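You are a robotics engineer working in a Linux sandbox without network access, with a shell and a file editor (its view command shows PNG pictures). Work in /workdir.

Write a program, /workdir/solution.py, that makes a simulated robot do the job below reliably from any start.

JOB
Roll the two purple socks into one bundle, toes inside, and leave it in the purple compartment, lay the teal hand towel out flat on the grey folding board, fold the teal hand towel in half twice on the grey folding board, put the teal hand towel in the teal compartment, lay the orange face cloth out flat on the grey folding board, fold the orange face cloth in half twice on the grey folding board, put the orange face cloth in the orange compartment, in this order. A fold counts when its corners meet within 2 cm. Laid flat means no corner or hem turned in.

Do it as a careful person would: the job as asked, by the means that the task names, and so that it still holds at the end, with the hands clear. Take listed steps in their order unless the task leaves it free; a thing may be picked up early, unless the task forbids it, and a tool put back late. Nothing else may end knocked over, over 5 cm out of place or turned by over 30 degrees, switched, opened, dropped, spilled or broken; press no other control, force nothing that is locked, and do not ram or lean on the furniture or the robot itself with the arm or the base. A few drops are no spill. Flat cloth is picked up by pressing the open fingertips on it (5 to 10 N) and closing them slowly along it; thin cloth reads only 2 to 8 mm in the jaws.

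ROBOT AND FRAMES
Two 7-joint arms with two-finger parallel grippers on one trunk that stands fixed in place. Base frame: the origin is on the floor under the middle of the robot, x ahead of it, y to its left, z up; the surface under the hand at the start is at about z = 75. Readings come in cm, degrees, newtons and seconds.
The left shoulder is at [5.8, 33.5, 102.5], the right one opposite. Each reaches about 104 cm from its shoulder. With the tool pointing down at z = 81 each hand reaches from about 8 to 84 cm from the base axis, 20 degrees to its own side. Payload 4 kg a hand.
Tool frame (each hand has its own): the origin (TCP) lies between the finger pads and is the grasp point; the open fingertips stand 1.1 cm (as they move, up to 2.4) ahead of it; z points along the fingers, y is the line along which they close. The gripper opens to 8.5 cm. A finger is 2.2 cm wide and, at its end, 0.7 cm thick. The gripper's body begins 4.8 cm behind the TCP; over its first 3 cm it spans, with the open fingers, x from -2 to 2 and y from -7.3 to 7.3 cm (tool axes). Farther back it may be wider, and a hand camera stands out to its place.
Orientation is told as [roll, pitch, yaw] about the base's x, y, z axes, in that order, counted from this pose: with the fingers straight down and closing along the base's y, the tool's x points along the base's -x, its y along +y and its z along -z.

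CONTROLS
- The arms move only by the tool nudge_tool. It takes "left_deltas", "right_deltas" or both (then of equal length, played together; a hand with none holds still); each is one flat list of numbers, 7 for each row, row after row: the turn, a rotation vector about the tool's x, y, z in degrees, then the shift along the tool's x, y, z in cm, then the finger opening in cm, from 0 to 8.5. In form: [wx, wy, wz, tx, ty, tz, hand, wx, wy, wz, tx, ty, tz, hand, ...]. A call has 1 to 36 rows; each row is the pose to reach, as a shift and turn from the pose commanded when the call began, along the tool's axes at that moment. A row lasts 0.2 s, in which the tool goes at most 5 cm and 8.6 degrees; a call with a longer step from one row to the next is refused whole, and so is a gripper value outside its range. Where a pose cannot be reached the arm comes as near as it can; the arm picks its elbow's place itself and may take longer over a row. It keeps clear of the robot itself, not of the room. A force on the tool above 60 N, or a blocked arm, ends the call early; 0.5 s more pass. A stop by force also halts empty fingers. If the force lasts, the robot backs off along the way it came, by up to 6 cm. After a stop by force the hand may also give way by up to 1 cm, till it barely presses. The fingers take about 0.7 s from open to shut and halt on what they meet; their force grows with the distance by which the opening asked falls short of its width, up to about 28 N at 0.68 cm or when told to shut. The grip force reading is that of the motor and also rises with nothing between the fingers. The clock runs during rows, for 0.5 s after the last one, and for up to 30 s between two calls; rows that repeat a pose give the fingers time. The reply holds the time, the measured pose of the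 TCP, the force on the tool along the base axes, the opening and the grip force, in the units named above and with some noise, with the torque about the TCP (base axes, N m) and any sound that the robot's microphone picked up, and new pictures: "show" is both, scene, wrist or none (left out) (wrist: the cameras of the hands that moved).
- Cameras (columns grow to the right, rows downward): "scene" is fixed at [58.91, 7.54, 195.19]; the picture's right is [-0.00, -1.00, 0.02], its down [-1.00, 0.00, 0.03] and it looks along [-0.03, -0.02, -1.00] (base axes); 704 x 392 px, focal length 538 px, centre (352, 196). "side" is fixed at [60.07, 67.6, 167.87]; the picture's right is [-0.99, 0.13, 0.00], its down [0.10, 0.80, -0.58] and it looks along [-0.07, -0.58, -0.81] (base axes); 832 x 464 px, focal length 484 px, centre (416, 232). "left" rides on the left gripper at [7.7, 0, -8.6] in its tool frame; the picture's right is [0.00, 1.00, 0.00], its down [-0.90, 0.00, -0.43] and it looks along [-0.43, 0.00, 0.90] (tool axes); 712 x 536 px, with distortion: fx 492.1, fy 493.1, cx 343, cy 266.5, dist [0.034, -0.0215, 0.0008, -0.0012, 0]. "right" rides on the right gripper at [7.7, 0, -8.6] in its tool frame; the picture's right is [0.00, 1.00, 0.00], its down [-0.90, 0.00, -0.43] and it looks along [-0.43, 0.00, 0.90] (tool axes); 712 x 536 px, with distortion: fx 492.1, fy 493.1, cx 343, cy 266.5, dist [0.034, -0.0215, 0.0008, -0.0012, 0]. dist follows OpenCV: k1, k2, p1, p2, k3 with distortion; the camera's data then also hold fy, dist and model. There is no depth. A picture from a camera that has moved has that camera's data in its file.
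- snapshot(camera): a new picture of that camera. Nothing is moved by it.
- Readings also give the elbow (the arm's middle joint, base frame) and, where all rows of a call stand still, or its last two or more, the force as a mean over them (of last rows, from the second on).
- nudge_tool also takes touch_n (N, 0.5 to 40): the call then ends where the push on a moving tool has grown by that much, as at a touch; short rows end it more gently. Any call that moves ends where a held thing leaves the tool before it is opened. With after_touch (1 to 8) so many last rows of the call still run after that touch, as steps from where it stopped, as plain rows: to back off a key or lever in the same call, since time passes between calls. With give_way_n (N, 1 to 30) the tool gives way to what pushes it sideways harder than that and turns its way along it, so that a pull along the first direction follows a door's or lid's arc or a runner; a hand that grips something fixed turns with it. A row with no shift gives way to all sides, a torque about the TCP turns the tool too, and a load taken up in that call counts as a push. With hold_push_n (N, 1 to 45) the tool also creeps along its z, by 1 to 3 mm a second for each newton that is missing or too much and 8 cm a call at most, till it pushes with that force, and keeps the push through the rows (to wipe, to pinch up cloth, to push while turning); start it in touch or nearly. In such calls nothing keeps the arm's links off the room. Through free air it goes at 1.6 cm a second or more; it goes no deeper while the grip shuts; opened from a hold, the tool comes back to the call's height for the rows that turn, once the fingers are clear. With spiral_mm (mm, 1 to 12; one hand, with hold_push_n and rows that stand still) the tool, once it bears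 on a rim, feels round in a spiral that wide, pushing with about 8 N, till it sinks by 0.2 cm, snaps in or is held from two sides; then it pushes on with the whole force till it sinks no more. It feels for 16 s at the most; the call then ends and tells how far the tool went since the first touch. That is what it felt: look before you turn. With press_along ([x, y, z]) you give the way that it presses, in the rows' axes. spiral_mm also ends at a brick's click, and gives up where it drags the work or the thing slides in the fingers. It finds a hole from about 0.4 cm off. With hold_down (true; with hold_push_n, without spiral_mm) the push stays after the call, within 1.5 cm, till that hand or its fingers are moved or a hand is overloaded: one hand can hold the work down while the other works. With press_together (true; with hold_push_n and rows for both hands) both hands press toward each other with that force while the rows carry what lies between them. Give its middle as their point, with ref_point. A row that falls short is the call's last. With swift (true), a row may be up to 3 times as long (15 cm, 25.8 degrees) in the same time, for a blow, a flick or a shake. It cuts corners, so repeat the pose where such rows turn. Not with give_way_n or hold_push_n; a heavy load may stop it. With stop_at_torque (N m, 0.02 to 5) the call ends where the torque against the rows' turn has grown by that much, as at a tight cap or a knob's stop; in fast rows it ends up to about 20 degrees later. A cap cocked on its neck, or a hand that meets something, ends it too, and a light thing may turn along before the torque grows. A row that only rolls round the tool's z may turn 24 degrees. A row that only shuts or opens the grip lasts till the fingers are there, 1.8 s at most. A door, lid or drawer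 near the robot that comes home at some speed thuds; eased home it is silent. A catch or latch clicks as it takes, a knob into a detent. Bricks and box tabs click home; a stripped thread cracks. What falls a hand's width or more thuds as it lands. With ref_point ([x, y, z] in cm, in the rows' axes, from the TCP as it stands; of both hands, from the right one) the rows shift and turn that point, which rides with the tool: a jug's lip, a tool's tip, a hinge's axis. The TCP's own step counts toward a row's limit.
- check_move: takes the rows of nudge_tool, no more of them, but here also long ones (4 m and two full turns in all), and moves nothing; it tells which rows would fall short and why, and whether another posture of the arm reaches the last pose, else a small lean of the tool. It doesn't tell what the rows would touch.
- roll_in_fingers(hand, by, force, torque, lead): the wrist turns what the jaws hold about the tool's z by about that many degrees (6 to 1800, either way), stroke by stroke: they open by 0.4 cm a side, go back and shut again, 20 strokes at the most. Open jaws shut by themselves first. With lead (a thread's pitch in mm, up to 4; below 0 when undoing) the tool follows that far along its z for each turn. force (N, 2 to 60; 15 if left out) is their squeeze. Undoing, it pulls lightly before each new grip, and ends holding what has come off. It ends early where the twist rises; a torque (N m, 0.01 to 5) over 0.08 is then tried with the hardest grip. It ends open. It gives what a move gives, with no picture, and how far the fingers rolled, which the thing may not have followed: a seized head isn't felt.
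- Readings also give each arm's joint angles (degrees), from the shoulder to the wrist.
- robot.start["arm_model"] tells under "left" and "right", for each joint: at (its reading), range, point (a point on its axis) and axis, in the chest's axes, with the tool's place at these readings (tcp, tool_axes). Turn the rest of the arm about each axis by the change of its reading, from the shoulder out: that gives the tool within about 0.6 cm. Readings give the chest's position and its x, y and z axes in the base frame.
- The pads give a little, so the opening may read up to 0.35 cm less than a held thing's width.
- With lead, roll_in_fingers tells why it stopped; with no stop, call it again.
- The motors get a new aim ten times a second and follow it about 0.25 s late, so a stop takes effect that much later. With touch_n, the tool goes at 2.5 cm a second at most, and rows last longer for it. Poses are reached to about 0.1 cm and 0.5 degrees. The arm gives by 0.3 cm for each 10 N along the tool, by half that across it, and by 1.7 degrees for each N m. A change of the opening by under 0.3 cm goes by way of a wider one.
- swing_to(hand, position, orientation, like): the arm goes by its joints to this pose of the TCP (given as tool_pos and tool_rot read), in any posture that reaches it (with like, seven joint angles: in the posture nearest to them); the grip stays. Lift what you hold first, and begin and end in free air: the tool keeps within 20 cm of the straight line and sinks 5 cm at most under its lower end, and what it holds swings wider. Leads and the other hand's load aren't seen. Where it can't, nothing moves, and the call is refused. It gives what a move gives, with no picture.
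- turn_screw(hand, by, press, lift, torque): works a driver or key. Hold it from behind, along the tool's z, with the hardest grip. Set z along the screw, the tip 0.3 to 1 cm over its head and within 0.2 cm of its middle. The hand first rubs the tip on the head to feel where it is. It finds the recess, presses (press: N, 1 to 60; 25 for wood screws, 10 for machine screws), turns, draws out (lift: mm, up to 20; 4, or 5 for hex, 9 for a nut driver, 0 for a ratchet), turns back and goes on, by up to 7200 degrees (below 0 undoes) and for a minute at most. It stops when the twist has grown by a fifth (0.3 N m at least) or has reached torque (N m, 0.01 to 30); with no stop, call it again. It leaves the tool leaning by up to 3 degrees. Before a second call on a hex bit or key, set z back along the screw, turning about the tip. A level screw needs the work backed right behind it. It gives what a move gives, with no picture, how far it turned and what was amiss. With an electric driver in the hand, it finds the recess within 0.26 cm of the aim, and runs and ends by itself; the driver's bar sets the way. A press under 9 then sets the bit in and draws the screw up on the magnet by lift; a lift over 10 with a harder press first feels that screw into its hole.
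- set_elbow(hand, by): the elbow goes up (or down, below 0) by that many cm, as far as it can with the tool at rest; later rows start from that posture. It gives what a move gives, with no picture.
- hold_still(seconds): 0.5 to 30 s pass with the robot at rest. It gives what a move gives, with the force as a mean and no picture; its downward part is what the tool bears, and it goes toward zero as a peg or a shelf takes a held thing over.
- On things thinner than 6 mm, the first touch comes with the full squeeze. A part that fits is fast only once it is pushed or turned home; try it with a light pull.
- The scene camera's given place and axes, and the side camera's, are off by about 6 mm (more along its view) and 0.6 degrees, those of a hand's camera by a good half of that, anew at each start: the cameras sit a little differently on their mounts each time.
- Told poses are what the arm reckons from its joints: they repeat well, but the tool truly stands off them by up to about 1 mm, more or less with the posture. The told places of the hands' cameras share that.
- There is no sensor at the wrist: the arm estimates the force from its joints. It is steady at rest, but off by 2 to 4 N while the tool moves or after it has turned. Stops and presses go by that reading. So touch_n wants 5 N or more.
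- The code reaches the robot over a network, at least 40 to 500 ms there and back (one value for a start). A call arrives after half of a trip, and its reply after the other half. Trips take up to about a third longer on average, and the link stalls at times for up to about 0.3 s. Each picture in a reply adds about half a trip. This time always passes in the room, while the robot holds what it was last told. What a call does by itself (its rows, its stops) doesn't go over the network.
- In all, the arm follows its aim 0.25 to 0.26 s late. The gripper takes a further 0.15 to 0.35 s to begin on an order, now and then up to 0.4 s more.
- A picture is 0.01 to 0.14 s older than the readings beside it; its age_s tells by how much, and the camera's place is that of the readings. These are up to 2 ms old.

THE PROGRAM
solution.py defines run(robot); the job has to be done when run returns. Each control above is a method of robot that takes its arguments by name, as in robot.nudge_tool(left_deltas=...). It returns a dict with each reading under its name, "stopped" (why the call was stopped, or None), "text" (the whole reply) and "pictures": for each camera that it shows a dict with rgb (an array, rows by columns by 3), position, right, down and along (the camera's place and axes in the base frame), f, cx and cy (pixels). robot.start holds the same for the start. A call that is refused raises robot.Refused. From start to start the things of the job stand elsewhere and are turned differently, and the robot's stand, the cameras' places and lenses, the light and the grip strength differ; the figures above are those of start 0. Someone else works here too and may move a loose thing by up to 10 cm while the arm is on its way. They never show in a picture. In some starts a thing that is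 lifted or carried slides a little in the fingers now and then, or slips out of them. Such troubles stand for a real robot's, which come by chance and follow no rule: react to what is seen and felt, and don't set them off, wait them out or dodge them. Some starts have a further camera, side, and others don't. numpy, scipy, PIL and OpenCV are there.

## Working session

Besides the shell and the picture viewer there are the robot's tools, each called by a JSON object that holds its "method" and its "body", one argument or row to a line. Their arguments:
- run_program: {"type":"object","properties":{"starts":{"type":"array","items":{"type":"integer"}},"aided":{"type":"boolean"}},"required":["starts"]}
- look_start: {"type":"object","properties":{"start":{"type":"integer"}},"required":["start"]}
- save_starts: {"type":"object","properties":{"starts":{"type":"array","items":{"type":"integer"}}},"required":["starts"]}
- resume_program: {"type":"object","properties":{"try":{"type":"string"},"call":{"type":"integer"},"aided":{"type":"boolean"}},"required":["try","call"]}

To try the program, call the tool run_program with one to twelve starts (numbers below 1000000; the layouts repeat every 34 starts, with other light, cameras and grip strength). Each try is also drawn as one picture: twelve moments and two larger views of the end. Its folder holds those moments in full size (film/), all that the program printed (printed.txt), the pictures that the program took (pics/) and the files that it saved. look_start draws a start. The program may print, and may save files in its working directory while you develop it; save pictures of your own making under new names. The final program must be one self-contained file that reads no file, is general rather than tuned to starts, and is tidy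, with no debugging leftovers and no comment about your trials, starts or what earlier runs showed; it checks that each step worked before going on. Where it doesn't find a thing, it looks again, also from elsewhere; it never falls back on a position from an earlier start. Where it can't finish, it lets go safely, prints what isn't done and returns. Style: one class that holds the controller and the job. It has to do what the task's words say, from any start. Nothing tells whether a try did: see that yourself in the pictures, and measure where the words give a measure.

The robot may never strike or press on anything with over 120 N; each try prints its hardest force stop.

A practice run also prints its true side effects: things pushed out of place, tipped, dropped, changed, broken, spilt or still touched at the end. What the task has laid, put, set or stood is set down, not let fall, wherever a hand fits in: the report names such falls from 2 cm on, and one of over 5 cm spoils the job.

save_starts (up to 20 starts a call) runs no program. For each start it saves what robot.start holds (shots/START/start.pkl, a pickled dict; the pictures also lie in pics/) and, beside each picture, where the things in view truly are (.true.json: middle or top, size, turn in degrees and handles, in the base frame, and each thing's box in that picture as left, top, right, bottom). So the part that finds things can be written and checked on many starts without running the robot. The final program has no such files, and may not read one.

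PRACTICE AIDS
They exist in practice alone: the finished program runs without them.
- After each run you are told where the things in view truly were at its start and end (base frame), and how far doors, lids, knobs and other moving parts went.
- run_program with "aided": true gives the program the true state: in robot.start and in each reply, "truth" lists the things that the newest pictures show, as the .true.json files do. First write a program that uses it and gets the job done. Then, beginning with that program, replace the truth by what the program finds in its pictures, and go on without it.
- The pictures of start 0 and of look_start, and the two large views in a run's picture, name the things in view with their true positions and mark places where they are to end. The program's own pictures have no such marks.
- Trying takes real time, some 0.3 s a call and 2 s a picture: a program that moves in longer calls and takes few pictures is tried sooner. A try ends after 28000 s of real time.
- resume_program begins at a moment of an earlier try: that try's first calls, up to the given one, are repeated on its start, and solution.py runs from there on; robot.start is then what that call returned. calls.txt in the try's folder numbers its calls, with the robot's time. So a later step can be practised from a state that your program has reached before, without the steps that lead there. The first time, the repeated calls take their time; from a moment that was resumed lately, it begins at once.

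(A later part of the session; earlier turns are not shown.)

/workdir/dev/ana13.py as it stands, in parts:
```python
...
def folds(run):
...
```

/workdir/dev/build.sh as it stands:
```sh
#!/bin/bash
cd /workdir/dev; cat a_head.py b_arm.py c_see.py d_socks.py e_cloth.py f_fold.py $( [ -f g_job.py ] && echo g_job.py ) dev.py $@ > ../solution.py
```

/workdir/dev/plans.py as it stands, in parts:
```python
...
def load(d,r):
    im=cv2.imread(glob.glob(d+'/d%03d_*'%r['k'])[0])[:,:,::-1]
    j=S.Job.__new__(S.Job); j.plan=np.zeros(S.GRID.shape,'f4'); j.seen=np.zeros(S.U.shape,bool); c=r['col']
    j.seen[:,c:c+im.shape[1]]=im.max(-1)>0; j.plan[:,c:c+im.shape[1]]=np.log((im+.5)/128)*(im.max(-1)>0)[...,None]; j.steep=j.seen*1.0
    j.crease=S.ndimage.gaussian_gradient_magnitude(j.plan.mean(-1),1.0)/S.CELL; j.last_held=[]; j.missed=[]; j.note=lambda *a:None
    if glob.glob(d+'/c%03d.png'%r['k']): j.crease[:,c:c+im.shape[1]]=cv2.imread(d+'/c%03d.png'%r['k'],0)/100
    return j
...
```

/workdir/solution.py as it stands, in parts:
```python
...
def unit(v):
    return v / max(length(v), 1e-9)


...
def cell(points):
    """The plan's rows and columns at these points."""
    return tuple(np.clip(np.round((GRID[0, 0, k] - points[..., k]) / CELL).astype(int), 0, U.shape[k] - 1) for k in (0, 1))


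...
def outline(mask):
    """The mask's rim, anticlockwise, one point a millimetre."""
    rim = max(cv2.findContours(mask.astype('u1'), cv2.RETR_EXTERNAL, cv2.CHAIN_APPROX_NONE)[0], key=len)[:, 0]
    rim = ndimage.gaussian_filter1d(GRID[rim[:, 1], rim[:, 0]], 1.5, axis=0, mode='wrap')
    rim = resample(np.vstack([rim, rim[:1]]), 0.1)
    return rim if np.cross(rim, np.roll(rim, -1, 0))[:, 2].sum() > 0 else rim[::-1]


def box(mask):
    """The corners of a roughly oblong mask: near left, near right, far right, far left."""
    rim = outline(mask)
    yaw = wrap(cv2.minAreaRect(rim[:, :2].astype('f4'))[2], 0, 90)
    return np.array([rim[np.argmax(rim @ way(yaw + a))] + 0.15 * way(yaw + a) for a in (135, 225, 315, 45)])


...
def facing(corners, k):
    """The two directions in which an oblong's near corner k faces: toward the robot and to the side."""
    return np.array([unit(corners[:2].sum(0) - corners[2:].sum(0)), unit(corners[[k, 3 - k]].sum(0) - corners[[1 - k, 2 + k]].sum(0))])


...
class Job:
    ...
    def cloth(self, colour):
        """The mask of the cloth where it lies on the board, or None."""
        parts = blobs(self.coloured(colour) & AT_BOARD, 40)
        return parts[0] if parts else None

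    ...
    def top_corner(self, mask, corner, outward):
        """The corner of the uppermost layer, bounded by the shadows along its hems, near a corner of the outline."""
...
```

```bash
cd /workdir/dev; cat dev.py e11.py ana13.py ana14.py plans.py mont.py; ls /workdir; ls /workdir/runs 2>/dev/null | tail -15; nproc
```

```text
import time, json, traceback
NAMES = {'teal': 'teal hand towel', 'orange': 'orange face cloth', 'purple': 'purple sock'}
class Dev(Job):
    def __init__(s, robot):
        s.t0 = time.time(); s.f = open('log.txt', 'w'); s.j = open('data.jsonl', 'w'); s.k = 0; s.n = 0; s.tr = {}; s.what = 'purple'; s.fresh = False; s.stage = ''; s.order = [0, 1, 2, 3]
        s.rng = np.random.default_rng(int(abs(robot.start['pictures']['scene']['position'][1]) * 100))
        super().__init__(robot)
        s.keep(robot.start)
    def keep(s, r):
        new = {}
        for t in r.get('truth') or []:
            new.setdefault(t['name'] + ('T' if 'top' in t else ''), []).append(t)
        s.tr.update(new)
    def L(s, p): return (np.array(p, float) - s.origin) @ s.axes
    def true(s): return [dict(c=np.round(s.L(t['own_corners']), 2).tolist(), open=t['lies_open'], top=round(t['top_z'] - s.origin[2], 2)) for t in s.tr.get(NAMES[s.what], [])]
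    def log(s, *a):
        with np.printoptions(precision=1, suppress=True, linewidth=250):
            print('[%5.1f %4d #%d]' % (s.state['clock'], time.time() - s.t0, s.n), *a, file=s.f, flush=True)
    def record(s, tag, **kw):
        T = s.true(); print(json.dumps(dict(tag=tag, stage=s.stage, what=s.what, k=s.k, n=s.n, true=T, P=getattr(s, 'P', None), **kw), default=lambda x: np.asarray(x).tolist()), file=s.j, flush=True)
        for t in T: s.log('TRUE', tag, 'd%d' % s.k, np.round(t['c'], 1).tolist(), 'open', t['open'], 'top %.1f' % t['top'])
    def note(s, tag, *a):
        extra = a[0] if a and isinstance(a[0], dict) else {}
        s.log('NOTE', tag, *([] if extra else a))
        if tag == 'first':
            s.record(tag, est=a[0], gap=a[1])
            if s.true(): c = np.array(s.true()[0]['c'])[s.order]; s.log('F1ERR', (c[3] - c[0])[:2], (c[2] - c[1])[:2], 'true', c[[0, 3, 1, 2], :2].ravel())
        if tag in ('put', 'pinched', 'hanging', 'late', 'before'):
            for c, p in s.state['pictures'].items() if tag != 'before' else []: s.save(s.stage + tag + '_' + c, p['rgb'])
            s.record(tag, tips={h: s.tip(h) for h in HANDS}, opening={h: s.state[h + '_opening'] for h in HANDS}, **extra)
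    def packet_log(s, tag, layers):
        s.record(tag, est=layers, order=s.order)
        s.log(tag.upper(), 'est', None if layers is None else (layers[1:] - layers[0])[:, :2].ravel(), 'gap %.2f' % (9.9 if layers is None else widest(layers)))
        if s.true(): c = np.array(s.true()[0]['c'])[s.order][[1, 2, 3, 0]]; s.log(tag.upper(), 'tru', (c[1:] - c[0])[:, :2].ravel(), 'gap %.2f' % spreadof(c), 'at', c[0])
        return layers
    def view_packet(s, *a): return s.packet_log('packet', super().view_packet(*a))
    def view_stowed(s, *a): return s.packet_log('stowed', super().view_stowed(*a))
    def stack_socks(s): s.stage = 'stack'; return super().stack_socks()
    def roll_socks(s, *a): s.stage = 'roll'; return super().roll_socks(*a)
    def stow_socks(s, *a): s.stage = 'sstow'; super().stow_socks(*a); s.log('DONE socks')
    def put_cloth_away(s, colour): s.what = colour; s.log('CLOTH', colour); super().put_cloth_away(colour); s.log('DONE', colour)
    def fetch(s, colour): s.stage = 'fetch'; s.log('FETCH'); super().fetch(colour); s.stage = 'flat'
    def flatten(s, colour):
        s.stage = 'flat'; K = super().flatten(colour); s.log('FLAT', colour); s.record('flat', K=K)
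        if s.true(): c0 = true_corners(s); s.order = [int(np.argmin(np.linalg.norm(c0 - k, axis=1))) for k in K]
        return K
    def fold_first(s, *a): s.stage = 'f1'; return super().fold_first(*a)
    def fold_second(s, *a): s.stage = 'f2'; return super().fold_second(*a)
    def stroke(s, strokes): s.record('stroke', strokes=strokes); s.log('STROKE', {h: np.round(x[2][:2], 1).tolist() for h, x in strokes.items()}); super().stroke(strokes)
    def stow_cloth(s, *a): s.stage = 'stow'; s.P = dict(stow=draw_stow(s.rng)); s.log('STOW', s.P); return super().stow_cloth(*a)
    def call(s, name, **args):
        if time.time() - s.t0 > LIMIT + 300: raise SystemError('practice time limit')
        r = super().call(name, **args); s.n += 1; s.keep(r)
        hs = [h for h in HANDS if h + '_deltas' in args or args.get('hand') == h]
        o = [' .', name[:5], ','.join(k for k in args if not k.endswith('deltas'))]
        for h in hs:
            o += [len(args.get(h + '_deltas', [])) // 7, h[0], s.pos(h), 'F', np.round(r[h + '_force']).astype(int), 'o%.2f' % r[h + '_opening'], 'j', ','.join('%d' % j for j in r[h + '_joint angles'])]
        s.log(*o)
        for l in r['text'].split('\n'):
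            if l and not l.startswith(('stops so far', 'left_', 'right_', 'clock', 'chest', 'left joints', 'right joints', 'taken')): s.log('   !', l[:170])
        return r
    def save(s, tag, rgb, ext='jpg'):
        s.k += 1; cv2.imwrite('d%03d_%s.%s' % (s.k, tag, ext), np.ascontiguousarray(rgb[:, :, ::-1]))
    def save_plan(s, tag, v=0):
        s.ks = int(np.clip((64 - v - 27) / CELL, 0, 1280 - 540)); cv2.imwrite('c%03d.png' % (s.k + 1), np.clip(s.crease * 100, 0, 255).astype('u1')[:, s.ks:s.ks + 540])
        j = int(np.clip((64 - v - 27) / CELL, 0, 1280 - 540))
        s.save(s.stage + tag, (np.clip(np.exp(s.plan) * 128, 1, 255) * s.seen[..., None]).astype('u1')[:, j:j + 540], 'png'); s.record(tag, col=j)
    def look(s, *a, **k): super().look(*a, **k); s.save_plan('look')
    def look_at(s, hand, target, *a, **k): super().look_at(hand, target, *a, **k); s.save_plan('at', target[1])
    def moved(s, *a):
        m = super().moved(*a)
        if m: s.log('MOVED'); s.save_plan('moved', s.tip(a[0][0])[1])
        return m
    def pinch(s, *a, **k):
        ok = super().pinch(*a, **k)
        if not ok:
            s.log('PINCH FAILED')
            for c, p in s.state['pictures'].items(): s.save('failed_' + c, p['rgb'])
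        return ok
    def pick_pair(s, colour, mask):
        p = super().pick_pair(colour, mask)
        if p: s.log('pair', p[0]['place'][:2], '%.2f' % p[0]['merit'], p[0]['held'], p[1]['place'][:2], '%.2f' % p[1]['merit'], p[1]['held'], p[2]); s.record('pair', pair=[p[0]['place'], p[1]['place']], edge=p[2], held=s.last_held, missed=s.missed)
        return p
    def survey(s):
        super().survey()
        b = s.tr.get('grey folding boardT', [None])[0]
        s.log('SURVEY score %.2f' % s.spot_score, 'fit', np.round(s.fitted.x, 2).tolist(), 'rms %.3f' % np.sqrt(np.mean(s.fitted.fun[12:] ** 2)), len(s.fitted.fun))
        if b: s.log('BOARD ERR', np.round(s.L(b['top']), 2).tolist(), round(wrap(b['yaw'] + 90 - heading(s.axes[:, 0])), 2))
    def find_sorter(s):
        super().find_sorter()
        for c, k in s.bins.items(): s.log('BIN', c, k.mean(0)[:2], k[:, :2].ravel())
    def clear(s):
        s.pinch({'left': (vec(0, 10, .3), attitude(0), 5.5, 0 * UP), 'right': (vec(7, -10, .3), attitude(0), 5.5, 0 * UP)})
        s.move({'left': [(vec(-4, 14, 30), attitude(20, 10, 0)), (vec(-4, 66, 30), attitude(60, 20, 45)), (None, None, 5), (), ()], 'right': [(vec(-6, -18, 26), attitude(0, 10, 0)), (vec(-12, -70, 26), attitude(-30)), (None, None, 5), (), ()]})
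def true_corners(s): return np.array(s.true()[0]['c'])
def spreadof(c): return np.linalg.norm(c[:, None, :2] - c[None, :, :2], axis=-1).max()
LIMIT = 3700
def draw_stow(rng):
    c = lambda *a: a[rng.integers(len(a))]
    return dict(depth=c(5.4, 6.4, 7.4), cant=c(12, 17), height=c(2.0, 2.8), sweep=c(0.3, 3))
class Full(Dev):
    mock = False
    def tc(s): return true_corners(s)[s.order] * [1, 1, 0]
    def check_sorter(s, colour):
        if not s.mock: super().check_sorter(colour)
    def destination(s, colour):
        if not s.mock: return s.bins[colour]
        w = CLOTH_SIZE[colour][0] / 4 + 2.5; return np.array([vec(-14, -18.5 + 2 * w, 0), vec(-14, -18.5, 0), vec(2, -18.5, 0), vec(2, -18.5 + 2 * w, 0)])
    def floor_z(s): return 0 if s.mock else FLOOR
    def view_stowed(s, colour, stay, layers):
        if not s.mock: return super().view_stowed(colour, stay, layers)
        s.stage = 'mock'; return s.view_packet(colour, stay, layers - layers[0] + vec(-12, -16, 0), (1, 1, 1, 1))
    def cycle(s, colour):
        K = s.flatten(colour)
        if len(set(s.order)) < 4: s.shake_out(colour, s.cloth(colour)); return
        layers = s.fold(colour, K, 1)
        for k in range(3):
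            if layers is None or spreadof(s.tc()) > 4 or time.time() - s.t0 > LIMIT: return
            s.mock = k < 2 and spreadof(s.tc()) < 2.6 and time.time() - s.t0 < LIMIT - 200
            layers = s.stow_cloth(colour, 1, layers)
            if not s.mock: return
def run(robot):
    s = Full(robot)
    try:
        s.survey(); s.find_sorter()
        if s.rng.random() < .27:
            s.put_socks_away(); s.put_cloth_away('teal'); s.put_cloth_away('orange')
        else:
            s.clear(); colour = s.what = 'teal' if s.rng.random() < .5 else 'orange'
            while time.time() - s.t0 < LIMIT: s.cycle(colour)
        s.log('END')
    except Exception: s.log(traceback.format_exc())
import sys,json,glob,numpy as np
def f(a): return '('+','.join('%4.1f'%x for x in a)+')'
def folds(run):
    for d in sorted(glob.glob('/workdir/runs/%s_start*'%run)):
        R=[r for r in map(json.loads,open(d+'/data.jsonl')) if r['true']]
        idx=[i for i,r in enumerate(R) if r['tag']=='flat']+[len(R)]
        for a,b in zip(idx,idx[1:]):
            K=np.array(R[a]['K']); c0=np.array(R[a]['true'][0]['c']); order=[int(np.argmin(np.linalg.norm(c0-k,axis=1))) for k in K]
            if len(set(order))<4: print('bad order'); continue
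            E=[r for r in R[a:b] if r['stage'] in('f1','f2','stow','mock') or r is R[a]]
            for r in E: r['c']=np.array(r['true'][0]['c'])[order]
            yield d,d[-2:]+R[a]['what'][0]+'%03d'%R[a]['k'],E
if __name__=='__main__':
  A=[];B=[]
  for d,name,E in folds(sys.argv[1]):
    F=[r for r in E if r['tag']=='first']; late=[r for r in E if r['tag']=='late' and r['stage']=='f1']; put=[r for r in E if r['tag']=='put' and r['stage']=='f1']
    if not F: print(name,'no first',[ (round(x['opening']['left'],2),round(x['opening']['right'],2)) for x in late+put]); continue
    K=np.array(E[0]['K']); n=K[0]-K[1]; n/=np.linalg.norm(n); a=np.cross(n,[0,0,1]); L=lambda q:np.array([q@a,q@n])
    for k,h,lo,up in((0,'left',0,3),(1,'right',1,2)):
        s=name+' '+h[0]+' o%.2f %.2f'%(late[0]['opening'][h],put[0]['opening'][h])
        for r in F:
            e=np.c_[np.array(r['est']).reshape(4,2),np.zeros(4)][2*k:2*k+2]
            s+=' | '+f(L(r['c'][up]-r['c'][lo]))+' e'+f(L(e[1]-e[0]))
        A.append(np.r_[name[2]=='t',k,L(F[0]['c'][up]-F[0]['c'][lo])]); B.append(np.r_[name[2]=='t',k,L(F[-1]['c'][up]-F[-1]['c'][lo])])
        print(s)
  for X in (np.array(A),np.array(B)):
    for t in (0,1):
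      for k in (0,1):
        m=X[(X[:,0]==t)&(X[:,1]==k)][:,2:]; print(t,k,len(m),np.round(np.median(m,0),2),np.round(np.subtract(*np.percentile(m,[84,16],axis=0))/2,2))
from ana13 import *
R=[]
for d,name,E in folds(sys.argv[1]):
    T=[x for x in E if x['stage']=='f2']; g=lambda t:[x for x in T if x['tag']==t]
    if not(g('pinched') and g('put') and g('packet')): continue
    F=[x for x in E if x['tag']=='first'][-1]; b=F['c']; est=np.c_[np.array(F['est']).reshape(4,2),np.zeros(4)]; pi,la,pu,af=g('pinched')[-1],g('late')[0],g('put')[0],g('packet')[0]; h='left'
    n=b[0]-b[1]; n[2]=0; n/=np.linalg.norm(n); a=np.cross(n,[0,0,1]); L=lambda q:np.array([q@a,q@n])
    gp=np.array(pi['tips'][h]); q=np.array(pu['tips'][h]); c=af['c']
    o4,o3=L(b[0]-gp),L(b[3]-gp); r4=L(c[0]-q)-o4*[1,-1]; r3=L(c[3]-q)-o3*[1,-1]
    comp=np.clip(6.5*(.68-la['opening'][h]),-.3,1.6); mid=L(c[0]+c[3]-c[1]-c[2])/2
    e=np.array(af['est']) if af['est'] is not None else np.zeros((4,3))
    sp=lambda c:np.linalg.norm(c[:,None,:2]-c[None,:,:2],axis=-1).max()
    R.append((name[2],la['opening'][h],name,'o%.2f'%pi['opening'][h],'%.2f c%4.1f'%(la['opening'][h],comp),'off4',f(o4),'off3',f(o3),'r4',f(r4),'r3',f(r3),'L12mv',f(L(c[1]+c[2]-b[1]-b[2])/2),'estR',f(L(est[2]+est[3]-b[1]-b[2])/2),'estL',f(L(est[0]+est[1]-b[0]-b[3])/2),'mid',f(mid),'top err',f(L(e[3]-c[0])),'gap %.1f/%.1f'%(sp(e),sp(c))))
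for r in sorted(R): print(*r[2:])
import sys,json,glob,cv2,numpy as np,types,importlib
sys.path.insert(0,'/workdir')
import solution as S
def load(d,r):
    im=cv2.imread(glob.glob(d+'/d%03d_*'%r['k'])[0])[:,:,::-1]
    j=S.Job.__new__(S.Job); j.plan=np.zeros(S.GRID.shape,'f4'); j.seen=np.zeros(S.U.shape,bool); c=r['col']
    j.seen[:,c:c+im.shape[1]]=im.max(-1)>0; j.plan[:,c:c+im.shape[1]]=np.log((im+.5)/128)*(im.max(-1)>0)[...,None]; j.steep=j.seen*1.0
    j.crease=S.ndimage.gaussian_gradient_magnitude(j.plan.mean(-1),1.0)/S.CELL; j.last_held=[]; j.missed=[]; j.note=lambda *a:None
    if glob.glob(d+'/c%03d.png'%r['k']): j.crease[:,c:c+im.shape[1]]=cv2.imread(d+'/c%03d.png'%r['k'],0)/100
    return j
def each(dirs,stages,tags=('look',)):
    for d in dirs:
        last=None
        for r in map(json.loads,open(d+'/data.jsonl')):
            if r['stage'] in stages and r['tag'] in tags and r['true']:
                c=np.array(r['true'][0]['c'])
                if last is not None and np.abs(c-last).max()<.4: continue
                last=c; yield d,r,load(d,r),c
import sys,cv2,numpy as np,glob,os
def mont(files,out,cols=3,w=470):
    ims=[]
    for f in files:
        im=cv2.imread(f); h=int(w*0.753)
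        s=min(w/im.shape[1],h/im.shape[0]); r=cv2.resize(im,None,fx=s,fy=s,interpolation=cv2.INTER_AREA)
        c=np.zeros((h,w,3),np.uint8); c[:r.shape[0],:r.shape[1]]=r[:h,:w]
        cv2.putText(c,os.path.basename(f)[:-4],(4,16),0,0.55,(0,255,255),2); ims.append(c)
    while len(ims)%cols: ims.append(ims[0]*0)
    cv2.imwrite(out,np.vstack([np.hstack(ims[i:i+cols]) for i in range(0,len(ims),cols)]),[cv2.IMWRITE_JPEG_QUALITY,90])
if __name__=='__main__':
    cols=int(sys.argv[1]); w=int(sys.argv[2])
    mont(sys.argv[3:],'/workdir/pics/m.jpg',cols,w)
__pycache__
dev
pics
runs
shots
solution.py
start0
013_start76
013_start77
013_start78
014_start79
014_start80
014_start81
014_start82
014_start83
014_start84
014_start85
014_start86
014_start87
014_start88
014_start89
014_start90
2
```

```bash
cd /workdir/dev; python3 ana13.py 014 | cut -c1-175; cat t_top3.py
```

```text
79t016 l o0.24 0.24 | ( 1.2,-1.3) e( 1.1,-1.3) | ( 0.0,-1.2) e( 0.1,-1.2) | ( 0.0,-1.2) e( 0.1,-1.2)
79t016 r o0.36 0.36 | ( 0.7,-0.2) e( 0.9,-0.3) | ( 0.7,-0.2) e( 0.8,-0.4) | ( 0.4,-0.7) e( 0.6,-0.5)
80o012 no first []
80o015 no first [(0.23, 0.0), (0.23, 0.0)]
80o022 l o0.23 0.23 | ( 0.6,-1.2) e( 0.8,-1.0) | ( 0.0,-1.4) e( 0.1,-1.3) | (-0.9,-3.0) e(-0.9,-2.9) | ( 0.2,-0.5) e(-0.2,-0.6) | (-0.5,-2.3) e(-1.1,-2.2)
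80o022 r o0.55 0.55 | ( 0.6,-0.5) e( 0.8, 1.3) | ( 0.3,-1.4) e( 0.3, 0.2) | ( 0.8,-3.1) e( 0.3,-0.7) | ( 0.1,-0.9) e(-0.5, 0.2) | ( 1.1,-2.7) e( 0.9,-0.6)
80o032 no first []
80o035 l o0.23 0.23 | ( 0.5,-1.1) e( 0.9,-1.1) | (-0.4,-1.0) e(-0.1,-0.8) | (-1.4,-2.6) e(-1.3,-2.5) | ( 0.0,-0.5) e(-0.5,-0.6) | (-0.1,-1.0) e(-0.6,-0.9)
80o035 r o0.37 0.37 | ( 0.1,-0.9) e( 1.5,-0.8) | ( 0.1,-1.2) e( 0.3, 1.3) | ( 0.8,-3.7) e( 0.4,-0.4) | ( 0.5,-2.0) e( 0.1, 0.0) | ( 0.6,-2.4) e( 0.7,-0.1)
80o063 no first []
80o066 l o0.55 0.55 | (-0.4,-0.6) e(-0.4,-0.5) | (-1.1,-1.6) e(-1.3,-1.6) | ( 0.3,-0.5) e(-0.4,-0.5) | (-0.6,-1.6) e(-1.3,-1.7) | ( 1.0,-0.2) e( 0.9,-0.3)
80o066 r o0.32 0.32 | ( 0.0,-0.7) e( 0.3, 0.9) | ( 0.6,-1.9) e( 0.3,-0.7) | ( 0.4,-0.7) e( 0.7, 0.2) | ( 0.6,-1.8) e( 0.6,-0.3) | ( 0.4,-0.3) e( 0.7, 0.3)
81t018 l o0.35 0.35 | ( 0.1,-0.0) e(-0.7,-1.0) | ( 0.6, 0.1) e( 0.9,-0.2) | (-1.0,-1.0) e(-0.2,-1.9)
81t018 r o0.25 0.25 | (-0.2,-0.3) e(-0.0,-0.7) | (-0.1,-0.3) e( 0.1,-0.6) | (-0.1,-0.3) e( 0.1,-0.7)
82t014 l o0.40 0.40 | ( 1.3,-0.9) e( 1.6,-0.8) | ( 1.1,-1.1) e( 1.2,-0.9) | ( 0.6,-1.0) e( 0.6,-1.0)
82t014 r o0.40 0.40 | ( 0.4,-0.9) e( 0.4,-0.4) | ( 0.4,-0.9) e( 0.8,-0.8) | ( 0.3,-0.7) e( 0.7,-0.8)
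82t030 l o0.36 0.36 | ( 0.5,-0.8) e( 0.7,-1.4) | ( 0.2,-0.5) e( 1.2,-0.8) | (-0.9,-1.1) e( 0.1,-1.5) | (-0.9,-1.1) e( 0.1,-1.7)
82t030 r o0.23 0.23 | ( 1.3,-0.5) e( 1.3,-0.5) | ( 1.5,-1.0) e( 1.3,-0.5) | ( 1.5,-1.0) e( 1.3,-0.5) | ( 0.7,-0.9) e( 0.5,-0.5)
82t061 l o0.36 0.36 | ( 1.3,-0.9) e( 1.2,-0.9) | ( 1.1,-0.8) e( 0.8,-0.7) | ( 0.6,-1.2) e( 0.3,-1.1)
82t061 r o0.40 0.40 | ( 1.9,-1.6) e( 1.3,-1.3) | ( 1.0,-0.9) e( 0.9,-1.1) | ( 1.0,-0.9) e( 0.7,-0.8)
83t008 l o0.27 0.27 | ( 0.8,-0.7) e( 0.7,-0.9) | (-0.0,-1.1) e(-0.0,-1.2)
83t008 r o0.39 0.39 | ( 0.3,-1.3) e( 0.0,-1.1) | ( 0.3,-1.4) e(-0.1,-1.1)
83t029 l o0.39 0.39 | (-0.7,-0.8) e(-0.8,-1.2) | ( 0.3,-0.1) e(-0.1,-0.8)
83t029 r o0.27 0.27 | (-0.0,-0.6) e( 0.7,-1.2) | (-0.9, 0.0) e( 0.2,-0.9)
83t053 l o0.39 0.39 | (-0.4,-0.5) e(-0.6,-0.8) | (-0.4,-0.5) e(-0.8,-0.7) | (-0.2,-0.5) e(-0.3,-0.6)
83t053 r o0.27 0.27 | (-0.3,-0.1) e(-0.6,-0.4) | ( 0.1,-0.4) e(-0.4,-0.6) | ( 0.1,-0.4) e(-0.4,-0.6)
84o011 l o0.44 0.44 | ( 0.1,-0.9) e( 0.2,-0.9) | (-1.2,-2.8) e(-1.2,-2.8) | ( 0.2,-0.4) e(-0.5,-0.6) | (-0.7,-2.3) e(-1.2,-2.3) | ( 0.5,-0.8) e(-0.6,-0.8)
84o011 r o0.44 0.44 | ( 0.3,-1.1) e( 0.1, 0.8) | ( 0.9,-3.0) e( 0.2,-0.6) | ( 0.2,-0.6) e(-0.6, 0.0) | ( 1.5,-2.3) e( 1.1,-0.8) | (-0.1,-1.1) e(-0.0,-0.0)
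84o039 l o0.23 0.23 | (-1.1,-1.4) e(-1.1,-1.6) | ( 0.6, 0.2) e(-0.2,-0.3)
84o039 r o0.37 0.39 | (-0.2,-1.0) e( 0.1,-1.2) | (-0.3,-0.2) e(-0.1,-0.4)
84o059 l o0.53 0.53 | (-0.2,-0.9) e(-0.8,-0.9) | ( 0.2,-0.6) e(-0.5,-0.7) | ( 0.2,-0.6) e(-0.5,-0.6)
84o059 r o0.32 0.32 | (-2.0,-0.5) e(-1.6,-1.8) | (-1.0,-0.4) e(-1.2,-1.7) | (-0.2,-0.3) e(-0.1,-1.7)
85t017 l o0.24 0.24 | ( 0.9,-1.4) e( 0.7,-1.4) | ( 0.3,-0.9) e( 0.3,-0.9) | ( 0.4,-0.8) e( 0.3,-0.9)
85t017 r o0.44 0.29 | ( 2.1,-1.1) e( 2.4,-0.9) | ( 1.6,-1.1) e( 1.6,-0.6) | ( 0.5,-1.1) e( 0.4,-0.7)
85t028 l o0.29 0.29 | ( 0.7,-0.8) e( 0.4,-1.3) | ( 0.7,-0.8) e( 0.4,-1.3) | ( 0.8,-0.8) e( 0.4,-1.4)
85t028 r o0.24 0.24 | ( 1.8,-0.8) e( 1.7,-0.9) | ( 0.9,-0.4) e( 0.9,-0.7) | ( 0.8,-0.3) e( 0.7,-0.6)
85t042 l o0.24 0.24 | (-0.3,-1.4) e(-0.5,-1.3) | (-0.3,-1.4) e(-0.5,-1.3) | (-0.3,-1.4) e(-0.5,-1.3) | (-0.3,-1.4) e(-0.5,-1.3) | (-0.2,-1.4) e(-0.5,-1.3)
85t042 r o0.48 0.48 | ( 1.8,-0.6) e( 1.9,-0.8) | ( 1.3,-0.3) e( 1.3,-0.7) | ( 1.2,-0.3) e( 1.1,-0.6) | ( 1.2,-0.3) e( 1.3,-0.7) | ( 1.3,-0.3) e( 1.3,-0.6)
86o009 l o0.24 0.24 | ( 0.1,-0.8) e(-0.1,-1.2)
86o009 r o0.35 0.35 | ( 0.2,-0.6) e( 0.3,-0.8)
86o036 l o0.24 0.24 | (-0.2,-1.5) e(-0.2,-1.7) | (-0.0,-0.6) e(-0.1,-0.8)
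86o036 r o0.24 0.24 | ( 0.4,-1.6) e( 0.1,-1.7) | (-0.1,-0.6) e(-0.1,-1.1)
86o062 l o0.35 0.35 | ( 0.6,-1.1) e( 0.2,-0.9) | ( 0.6,-1.0) e( 0.2,-0.9)
86o062 r o0.35 0.33 | ( 0.9,-0.9) e( 0.7,-1.1) | ( 0.2,-0.6) e(-0.1,-1.0)
86o080 no first []
86o083 l o0.33 0.33 | (-1.2,-2.0) e(-1.6,-1.9) | (-0.1,-0.7) e(-0.7,-0.9) | ( 1.1,-1.1) e( 1.0,-1.3) | (-0.2,-0.6) e( 0.0,-0.9)
86o083 r o0.33 0.33 | (-0.4,-1.5) e(-0.4,-1.5) | (-0.5,-0.3) e(-0.5,-0.3) | (-0.2,-0.6) e(-0.3,-0.6) | (-0.0,-0.4) e(-0.4,-0.3)
87o019 no first []
87o023 l o0.31 0.31 | (-0.6,-1.1) e(-0.4,-1.1) | (-0.7,-1.8) e(-0.6,-1.7) | (-0.1,-1.0) e(-0.3,-0.9)
87o023 r o0.23 0.23 | (-1.0,-0.3) e(-1.8,-0.3) | ( 0.9,-1.5) e( 0.7,-1.0) | ( 0.2,-1.0) e(-0.1,-0.6)
87o051 no first []
87o054 l o0.29 0.29 | (-0.1,-1.1) e(-0.4,-1.4)
87o054 r o0.44 0.44 | ( 0.1,-0.9) e( 0.0,-1.0)
88t015 l o0.48 0.48 | (-0.8,-1.2) e(-1.3,-1.8) | ( 0.6,-0.3) e(-0.4,-0.7) | ( 0.5,-0.2) e(-0.4,-0.7)
88t015 r o0.24 0.24 | ( 1.2,-0.5) e( 1.5,-0.5) | ( 0.1,-0.2) e( 0.6,-0.3) | ( 0.2,-0.2) e( 0.5,-0.3)
88t028 no first []
88t031 l o0.24 0.21 | (-2.2,-1.8) e(-2.2,-1.5)
88t031 r o0.36 0.36 | (-0.2,-1.0) e( 0.1, 1.3)
88t040 no first []
88t043 l o0.33 0.33 | (-0.1,-1.3) e(-0.0,-1.5) | (-0.1,-1.3) e(-0.1,-1.5) | (-0.1,-1.3) e(-0.1,-1.4) | (-0.1,-1.3) e(-0.0,-1.4) | (-0.1,-1.3) e(-0.1,-1.5)
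88t043 r o0.36 0.36 | ( 0.2,-1.0) e( 1.3,-0.8) | ( 0.2,-1.0) e( 1.8,-0.8) | ( 0.2,-1.0) e( 1.6,-0.8) | ( 0.3,-1.0) e( 1.3,-0.8) | ( 0.1,-0.9) e( 1.0,-0.8)
89o009 l o0.44 0.48 | (-0.8,-1.0) e(-0.8,-1.3) | (-0.0,-0.3) e(-0.5,-0.4) | ( 0.5,-0.8) e(-0.3,-0.9)
89o009 r o0.52 0.52 | ( 0.5,-1.1) e( 0.1,-1.3) | ( 0.4,-0.8) e(-0.1,-0.9) | ( 0.4,-0.7) e(-0.1,-1.0)
89o037 l o0.28 0.28 | ( 0.3,-1.2) e( 0.4,-1.1)
89o037 r o0.56 0.56 | ( 0.4,-0.6) e( 0.5,-0.9)
89o067 l o0.28 0.28 | (-5.1,-2.1) e(-5.2,-0.9) | (-1.5,-0.9) e(-3.3,-0.2) | ( 2.3,-0.8) e( 2.2,-0.6) | (-0.1,-1.4) e( 0.2,-1.2)
89o067 r o0.40 0.40 | (-0.9,-1.0) e(-1.2,-1.4) | ( 0.1,-0.9) e(-0.7,-1.2) | (-0.4, 0.3) e(-1.1, 0.0) | ( 0.9,-1.1) e(-0.4,-0.8)
89o093 no first []
90t016 l o0.31 0.27 | (-1.1,-1.8) e( 1.7,-1.9) | (-2.5,-0.5) e(-0.2,-0.5)
90t016 r o0.37 0.41 | (-0.2,-0.5) e(-0.3,-0.5) | (-0.1,-0.4) e(-0.1,-0.6)
90t040 l o0.27 0.31 | (-2.6,-2.0) e(-1.0,-1.2) | (-1.1,-1.3) e(-0.4,-1.2)
90t040 r o0.41 0.41 | ( 0.1,-0.8) e(-0.0,-0.7) | ( 0.1,-0.8) e( 0.1,-0.7)
90t062 l o0.24 0.24 | (-0.4,-0.8) e(-0.6,-0.7) | (-0.4,-0.8) e(-0.4,-0.7)
90t062 r o0.24 0.24 | (-0.3,-0.3) e(-0.4,-0.3) | (-0.1,-0.6) e(-0.5,-0.5)
0 0 15 [-0.16 -1.1 ] [0.74 0.28]
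0 1 15 [ 0.13 -0.9 ] [0.64 0.28]
1 0 17 [-0.13 -0.94] [1.  0.4]
1 1 17 [ 0.29 -0.62] [1.   0.37]
0 0 15 [ 0.05 -0.82] [0.35 0.29]
0 1 15 [ 0.2  -0.62] [0.31 0.39]
1 0 17 [-0.13 -0.99] [0.79 0.41]
1 1 17 [ 0.18 -0.7 ] [0.43 0.33]
from plans import *
from solution import *
from ana3 import episodes,f
e1=[];e2=[]
for d,E in episodes(sys.argv[1:]):
    if d.endswith('60'): continue
    j=load(d,E[0]); flat=box(j.cloth(E[0]['what'])); b=E[0]['c']; name=d[-2:]+E[0]['what'][0]
    for r in E[1:]:
        if 'col' not in r or r['tag']!='look' or r['stage'] not in('f1','f2'): continue
        j=load(d,r); m=j.cloth(r['what']); c=r['c']*[1,1,0]; rim=outline(m)
        for k,ids in ((0,[3,2]),(1,[0,1])) if r['stage']=='f1' else ((0,[3,2,1,0]),):
            out=facing(flat,k); dg=unit(out.sum(0)); corner=rim[np.argmax(rim@dg)]; top=j.top_corner(m,corner,dg); T=c[ids]
            reach=[np.max(rim[np.linalg.norm(rim-corner,axis=1)<3.5]@o) for o in out]
            row=(name+'%03d'%r['k']+'lr'[k],'flat err',f(out@(flat[k]-T[0])),'top err',f(out@(top-T[-1])),'true top-base',f(out@(T[-1]-T[0])),'reach err',f(np.array(reach)-(T@out.T).max(0)),'z %.1f'%r['c'][ids[-1]][2])
            (e1 if r['stage']=='f1' else e2).append(np.r_[out@(flat[k]-T[0]),out@(top-T[-1]),np.array(reach)-(T@out.T).max(0)])
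            if r['stage']=='f2' or np.abs(e1[-1]).max()>.7: print(r['stage'],*row)
for e in e1,e2: print(len(e),np.round(np.median(e,0),2),np.round(np.percentile(np.abs(e-np.median(e,0)),[50,90],axis=0),2))
```

```bash
cd /workdir/dev; python3 ana14.py 014
```

```text
87o054 o0.60 0.44 c 1.6 off4 (-3.0, 3.1) off3 (-3.2, 2.0) r4 (-0.7, 1.7) r3 ( 0.6,-1.6) L12mv (-0.0, 0.0) estR ( 0.1, 0.2) estL ( 0.0,-0.1) mid ( 0.1,-0.5) top err (-0.2, 0.1) gap 2.2/2.5
89o067 o0.60 0.52 c 1.0 off4 (-2.9, 3.6) off3 (-3.0, 2.2) r4 (-0.6, 1.6) r3 ( 0.0,-1.0) L12mv ( 0.0,-0.0) estR ( 0.4,-0.2) estL (-0.2, 0.0) mid ( 0.1,-0.6) top err (-0.2, 0.2) gap 1.3/2.0
86o036 o0.64 0.59 c 0.6 off4 (-3.2, 3.2) off3 (-3.2, 2.6) r4 ( 0.1, 1.1) r3 ( 0.0,-1.0) L12mv (-0.0, 0.0) estR (-0.1, 0.2) estL (-0.1, 0.1) mid (-0.1, 0.3) top err (-0.1,-0.3) gap 1.3/1.5
84o059 o0.69 0.64 c 0.3 off4 (-3.2, 3.8) off3 (-3.1, 3.1) r4 (-0.6, 1.9) r3 (-0.4,-0.8) L12mv (-0.3,-0.1) estR (-0.3, 0.5) estL ( 0.2,-0.1) mid (-0.6, 0.8) top err (-0.3,-0.3) gap 2.1/2.2
86o009 o0.73 0.64 c 0.3 off4 (-3.1, 3.2) off3 (-3.0, 2.4) r4 (-0.2, 0.0) r3 (-0.1,-1.5) L12mv (-0.1,-0.1) estR ( 0.0, 0.1) estL ( 0.1, 0.2) mid (-0.0,-0.3) top err (-0.3,-0.2) gap 1.5/1.0
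86o062 o0.77 0.68 c 0.0 off4 (-3.2, 3.7) off3 (-2.6, 2.7) r4 (-0.8, 3.1) r3 ( 0.2,-1.2) L12mv ( 0.0,-0.1) estR (-0.1,-0.1) estL (-0.1,-0.1) mid (-0.2, 1.0) top err (-0.2,-0.3) gap 3.1/3.7
86o083 o0.73 0.68 c 0.0 off4 (-2.9, 3.3) off3 (-3.1, 2.6) r4 ( 0.3, 0.5) r3 ( 0.5,-1.3) L12mv (-0.0,-0.1) estR ( 0.1,-0.2) estL (-0.3, 0.0) mid ( 0.5, 0.0) top err ( 0.1,-0.2) gap 0.9/1.1
87o023 o0.73 0.68 c 0.0 off4 (-3.2, 3.4) off3 (-3.3, 2.4) r4 ( 0.0, 0.4) r3 ( 0.5,-1.9) L12mv (-0.2, 0.1) estR (-0.1,-0.0) estL ( 0.0, 0.0) mid ( 0.1,-0.2) top err (-0.0, 0.1) gap 1.1/1.4
80o035 o0.97 0.69 c-0.1 off4 (-3.3, 3.4) off3 (-3.3, 2.4) r4 ( 0.1, 0.6) r3 ( 0.3,-1.0) L12mv (-0.2,-0.1) estR ( 0.1,-1.1) estL ( 0.1, 0.1) mid ( 0.1,-0.5) top err (-0.3,-0.2) gap 1.2/2.5
89o009 o0.80 0.72 c-0.3 off4 (-3.7, 3.4) off3 (-3.2, 2.6) r4 ( 0.3, 0.3) r3 (-0.0,-0.9) L12mv (-0.2,-0.0) estR (-0.2, 0.2) estL ( 0.4,-0.0) mid (-0.3, 0.6) top err (-0.1, 0.1) gap 1.1/1.3
84o011 o0.76 0.76 c-0.3 off4 (-3.8, 3.6) off3 (-3.2, 2.8) r4 (-0.3, 0.7) r3 ( 0.2,-1.8) L12mv ( 0.1,-0.1) estR (-0.3,-0.8) estL ( 0.4,-0.1) mid (-0.8,-0.9) top err (-0.2,-0.0) gap 1.7/2.3
89o037 o0.80 0.76 c-0.3 off4 (-3.2, 3.5) off3 (-2.9, 2.3) r4 ( 0.2, 0.6) r3 ( 0.4,-1.9) L12mv (-0.0,-0.1) estR ( 0.0, 0.3) estL (-0.1,-0.0) mid ( 0.3, 0.6) top err (-0.1, 0.2) gap 1.4/1.6
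84o039 o0.85 0.85 c-0.3 off4 (-3.8, 2.8) off3 (-3.2, 3.0) r4 ( 0.2, 0.2) r3 ( 0.9,-1.8) L12mv (-0.1,-0.1) estR ( 0.2,-0.1) estL ( 0.5, 0.2) mid ( 0.4, 0.3) top err (-0.3,-0.2) gap 1.9/2.5
80o066 o1.03 1.03 c-0.3 off4 (-3.7, 3.3) off3 (-2.7, 3.2) r4 (-0.4, 0.4) r3 ( 0.6,-1.7) L12mv (-0.2,-0.0) estR (-0.0,-0.4) estL ( 0.1,-0.0) mid ( 0.1,-0.4) top err (-0.2,-0.2) gap 2.1/2.8
82t030 o0.68 0.43 c 1.6 off4 (-2.3, 2.5) off3 (-3.2, 1.4) r4 ( 0.4, 1.1) r3 ( 0.5,-1.6) L12mv ( 0.0,-0.0) estR (-0.1,-0.4) estL (-0.5, 0.3) mid ( 0.4,-0.9) top err (-0.2,-0.3) gap 1.7/2.2
83t008 o0.63 0.48 c 1.3 off4 (-3.1, 3.4) off3 (-3.1, 2.3) r4 ( 0.2, 1.4) r3 ( 1.2,-1.6) L12mv (-0.3,-0.0) estR ( 0.0,-0.1) estL (-0.2,-0.1) mid ( 0.7,-1.1) top err (-0.4, 0.0) gap 2.4/3.1
83t053 o0.51 0.48 c 1.3 off4 (-3.2, 3.5) off3 (-3.4, 3.0) r4 ( 0.3, 1.9) r3 ( 0.3,-0.6) L12mv ( 0.0,-0.0) estR (-0.2,-0.0) estL (-0.1, 0.1) mid (-0.1,-0.5) top err (-0.3,-0.0) gap 2.0/2.0
88t043 o0.51 0.48 c 1.3 off4 (-2.8, 3.4) off3 (-2.9, 2.1) r4 (-0.6, 1.7) r3 (-0.1,-1.2) L12mv (-0.4,-0.1) estR ( 0.5, 0.2) estL (-0.1,-0.2) mid ( 0.6,-0.3) top err (-0.1, 0.0) gap 2.1/1.7
90t016 o0.51 0.48 c 1.3 off4 (-0.8, 3.4) off3 (-3.3, 3.0) r4 ( 0.0, 0.5) r3 ( 0.3,-1.3) L12mv (-0.1,-0.0) estR ( 0.0,-0.0) estL (-1.4, 0.0) mid ( 1.1,-1.3) top err (-0.2, 0.1) gap 3.0/2.6
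90t062 o0.51 0.48 c 1.3 off4 (-3.3, 3.6) off3 (-3.7, 2.8) r4 ( 0.4, 1.7) r3 ( 0.3,-0.9) L12mv (-0.0,-0.1) estR (-0.3,-0.2) estL (-0.1,-0.0) mid (-0.4,-0.9) top err (-0.3,-0.0) gap 1.8/2.2
83t029 o0.57 0.51 c 1.1 off4 (-3.3, 2.6) off3 (-3.0, 2.5) r4 (-0.6, 1.7) r3 (-0.1,-1.0) L12mv (-0.3,-0.2) estR (-0.4, 0.0) estL ( 0.1, 0.2) mid (-0.5, 0.5) top err (-0.4,-0.3) gap 2.7/2.7
88t015 o0.57 0.51 c 1.1 off4 (-4.1, 3.0) off3 (-3.6, 2.8) r4 (-0.1, 1.1) r3 ( 0.5,-1.4) L12mv ( 0.0, 0.1) estR (-0.2,-0.1) estL ( 0.5,-0.0) mid (-0.8,-0.9) top err (-0.1,-0.2) gap 2.2/2.6
85t028 o0.59 0.55 c 0.8 off4 (-3.7, 2.9) off3 (-2.9, 2.1) r4 (-0.0,-0.3) r3 ( 0.4,-1.8) L12mv (-0.1,-0.0) estR ( 0.2, 0.2) estL ( 0.2, 0.2) mid ( 0.1,-0.8) top err (-0.3,-0.1) gap 1.6/1.6
85t017 o0.64 0.59 c 0.6 off4 (-3.4, 3.5) off3 (-3.0, 2.7) r4 ( 0.2, 0.2) r3 ( 0.6,-1.9) L12mv ( 0.0,-0.1) estR ( 0.0,-0.4) estL ( 0.0,-0.0) mid ( 0.2,-1.4) top err (-0.2,-0.2) gap 2.1/2.9
79t016 o0.72 0.60 c 0.5 off4 (-3.2, 3.8) off3 (-3.2, 2.6) r4 ( 0.0, 0.3) r3 ( 0.2,-1.3) L12mv (-0.1,-0.2) estR ( 0.1,-0.2) estL ( 0.0,-0.3) mid ( 0.2,-1.1) top err (-0.2,-0.3) gap 1.7/1.7
82t014 o0.68 0.65 c 0.2 off4 (-3.3, 3.7) off3 (-2.7, 2.7) r4 (-0.8, 0.4) r3 ( 0.2,-1.6) L12mv (-0.2,-0.0) estR ( 0.2,-0.0) estL ( 0.0,-0.0) mid ( 0.1,-1.0) top err (-0.5,-0.3) gap 2.0/1.9
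90t040 o0.75 0.65 c 0.2 off4 (-2.4, 2.9) off3 (-3.4, 1.5) r4 (-0.1, 1.4) r3 (-0.3,-1.4) L12mv (-0.2,-0.0) estR (-0.2, 0.1) estL (-0.3, 0.3) mid (-0.1, 1.3) top err (-0.3, 0.1) gap 2.3/2.5
81t018 o0.75 0.68 c 0.0 off4 (-1.9, 3.6) off3 (-2.9, 2.7) r4 ( 0.2, 0.1) r3 ( 0.1,-1.7) L12mv (-0.2,-0.2) estR ( 0.1,-0.3) estL (-0.8,-0.6) mid ( 1.0,-1.2) top err ( 0.1,-0.0) gap 2.5/1.8
82t061 o0.72 0.68 c 0.0 off4 (-3.2, 3.7) off3 (-2.7, 2.5) r4 ( 0.4,-0.1) r3 ( 0.9,-2.0) L12mv (-0.0, 0.0) estR (-0.2, 0.0) estL (-0.0, 0.0) mid ( 0.5,-0.9) top err (-0.5,-0.2) gap 1.9/2.2
85t042 o0.79 0.68 c 0.0 off4 (-3.2, 3.6) off3 (-3.4, 2.2) r4 (-0.2, 0.3) r3 ( 1.3,-3.2) L12mv (-0.1,-0.1) estR ( 0.2, 0.1) estL (-0.0, 0.0) mid ( 0.5,-1.2) top err ( 0.0,-0.2) gap 2.4/2.9
```

```bash
cd /workdir/dev; cat > t_top4.py <<'E'
from plans import *
from solution import *
from ana13 import folds,f
import pickle
# collect every look after fold 1 / fold 2 with its plan, for corner estimation
out=[]
for run in sys.argv[1:]:
  for d,name,E in folds(run):
    K=np.array(E[0]['K']); last=None
    for i,r in enumerate(E):
        if 'col' in r and r['tag'] in('look','at') and r['stage'] in('f1','f2','stow','mock'):
            nxt=E[i+1]['tag'] if i+1<len(E) else ''
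            if nxt not in('first','packet'): continue
            out.append(dict(d=d,name=name+'_%03d'%r['k'],r={k:r[k] for k in('k','col','what','stage')},c=r['c'],K=K,kind=nxt,est=E[i+1]['est']))
pickle.dump(out,open('looks.pkl','wb')); print(len(out),sum(o['kind']=='first' for o in out))
E
python3 t_top4.py 014
cat > show_top2.py <<'E'
from plans import *
from solution import *
import pickle
L=pickle.load(open('looks.pkl','rb')); ims=[]
for spec in sys.argv[1:]:
    nm,k=spec[:-1],'lr'.index(spec[-1]); o=[o for o in L if o['name'].startswith(nm)][0]
    j=load(o['d'],o['r']); m=j.cloth(o['r']['what']); rim=outline(m); dg=unit(facing(box(m),k).sum(0)); corner=rim[np.argmax(rim@dg)]; top=j.top_corner(m,corner,dg)
    r0,c0=cell(corner-3*dg); S=3; R=60
    im=np.clip(np.exp(j.plan)*128*1.2,0,255).astype('u1')[:,:,::-1]; cr=np.repeat(np.clip(j.crease*400,0,255).astype('u1')[...,None],3,2)
    row=[]
    for x in im,cr:
        x=cv2.resize(np.pad(x,((R,R),(R,R),(0,0)))[r0:r0+2*R,c0:c0+2*R],None,fx=S,fy=S,interpolation=cv2.INTER_CUBIC)
        P=lambda p:(int((cell(p)[1]-c0+R)*S),int((cell(p)[0]-r0+R)*S))
        ids=((0,3),(1,2))[k] if o['kind']=='first' else (1,2,3,0)
        for i,col in zip(ids,[(255,0,0),(0,255,0),(0,255,255),(255,255,255)]): cv2.circle(x,P(o['c'][i]),3,col,-1)
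        cv2.drawMarker(x,P(top),(0,0,255),1,10,2); row.append(x)
    x=np.vstack(row); cv2.putText(x,o['name']+spec[-1],(4,16),0,.55,(0,255,255),2); ims.append(x)
cv2.imwrite('/workdir/pics/m.jpg',np.hstack(ims))
E
cd /workdir; sh dev/build.sh e11.py 2>/dev/null || (cd dev; sh build.sh e11.py); cd dev; python3 show_top2.py 80o022r 84o011r 88t043r 90t016l 90t040l
```

```text
193 95
```

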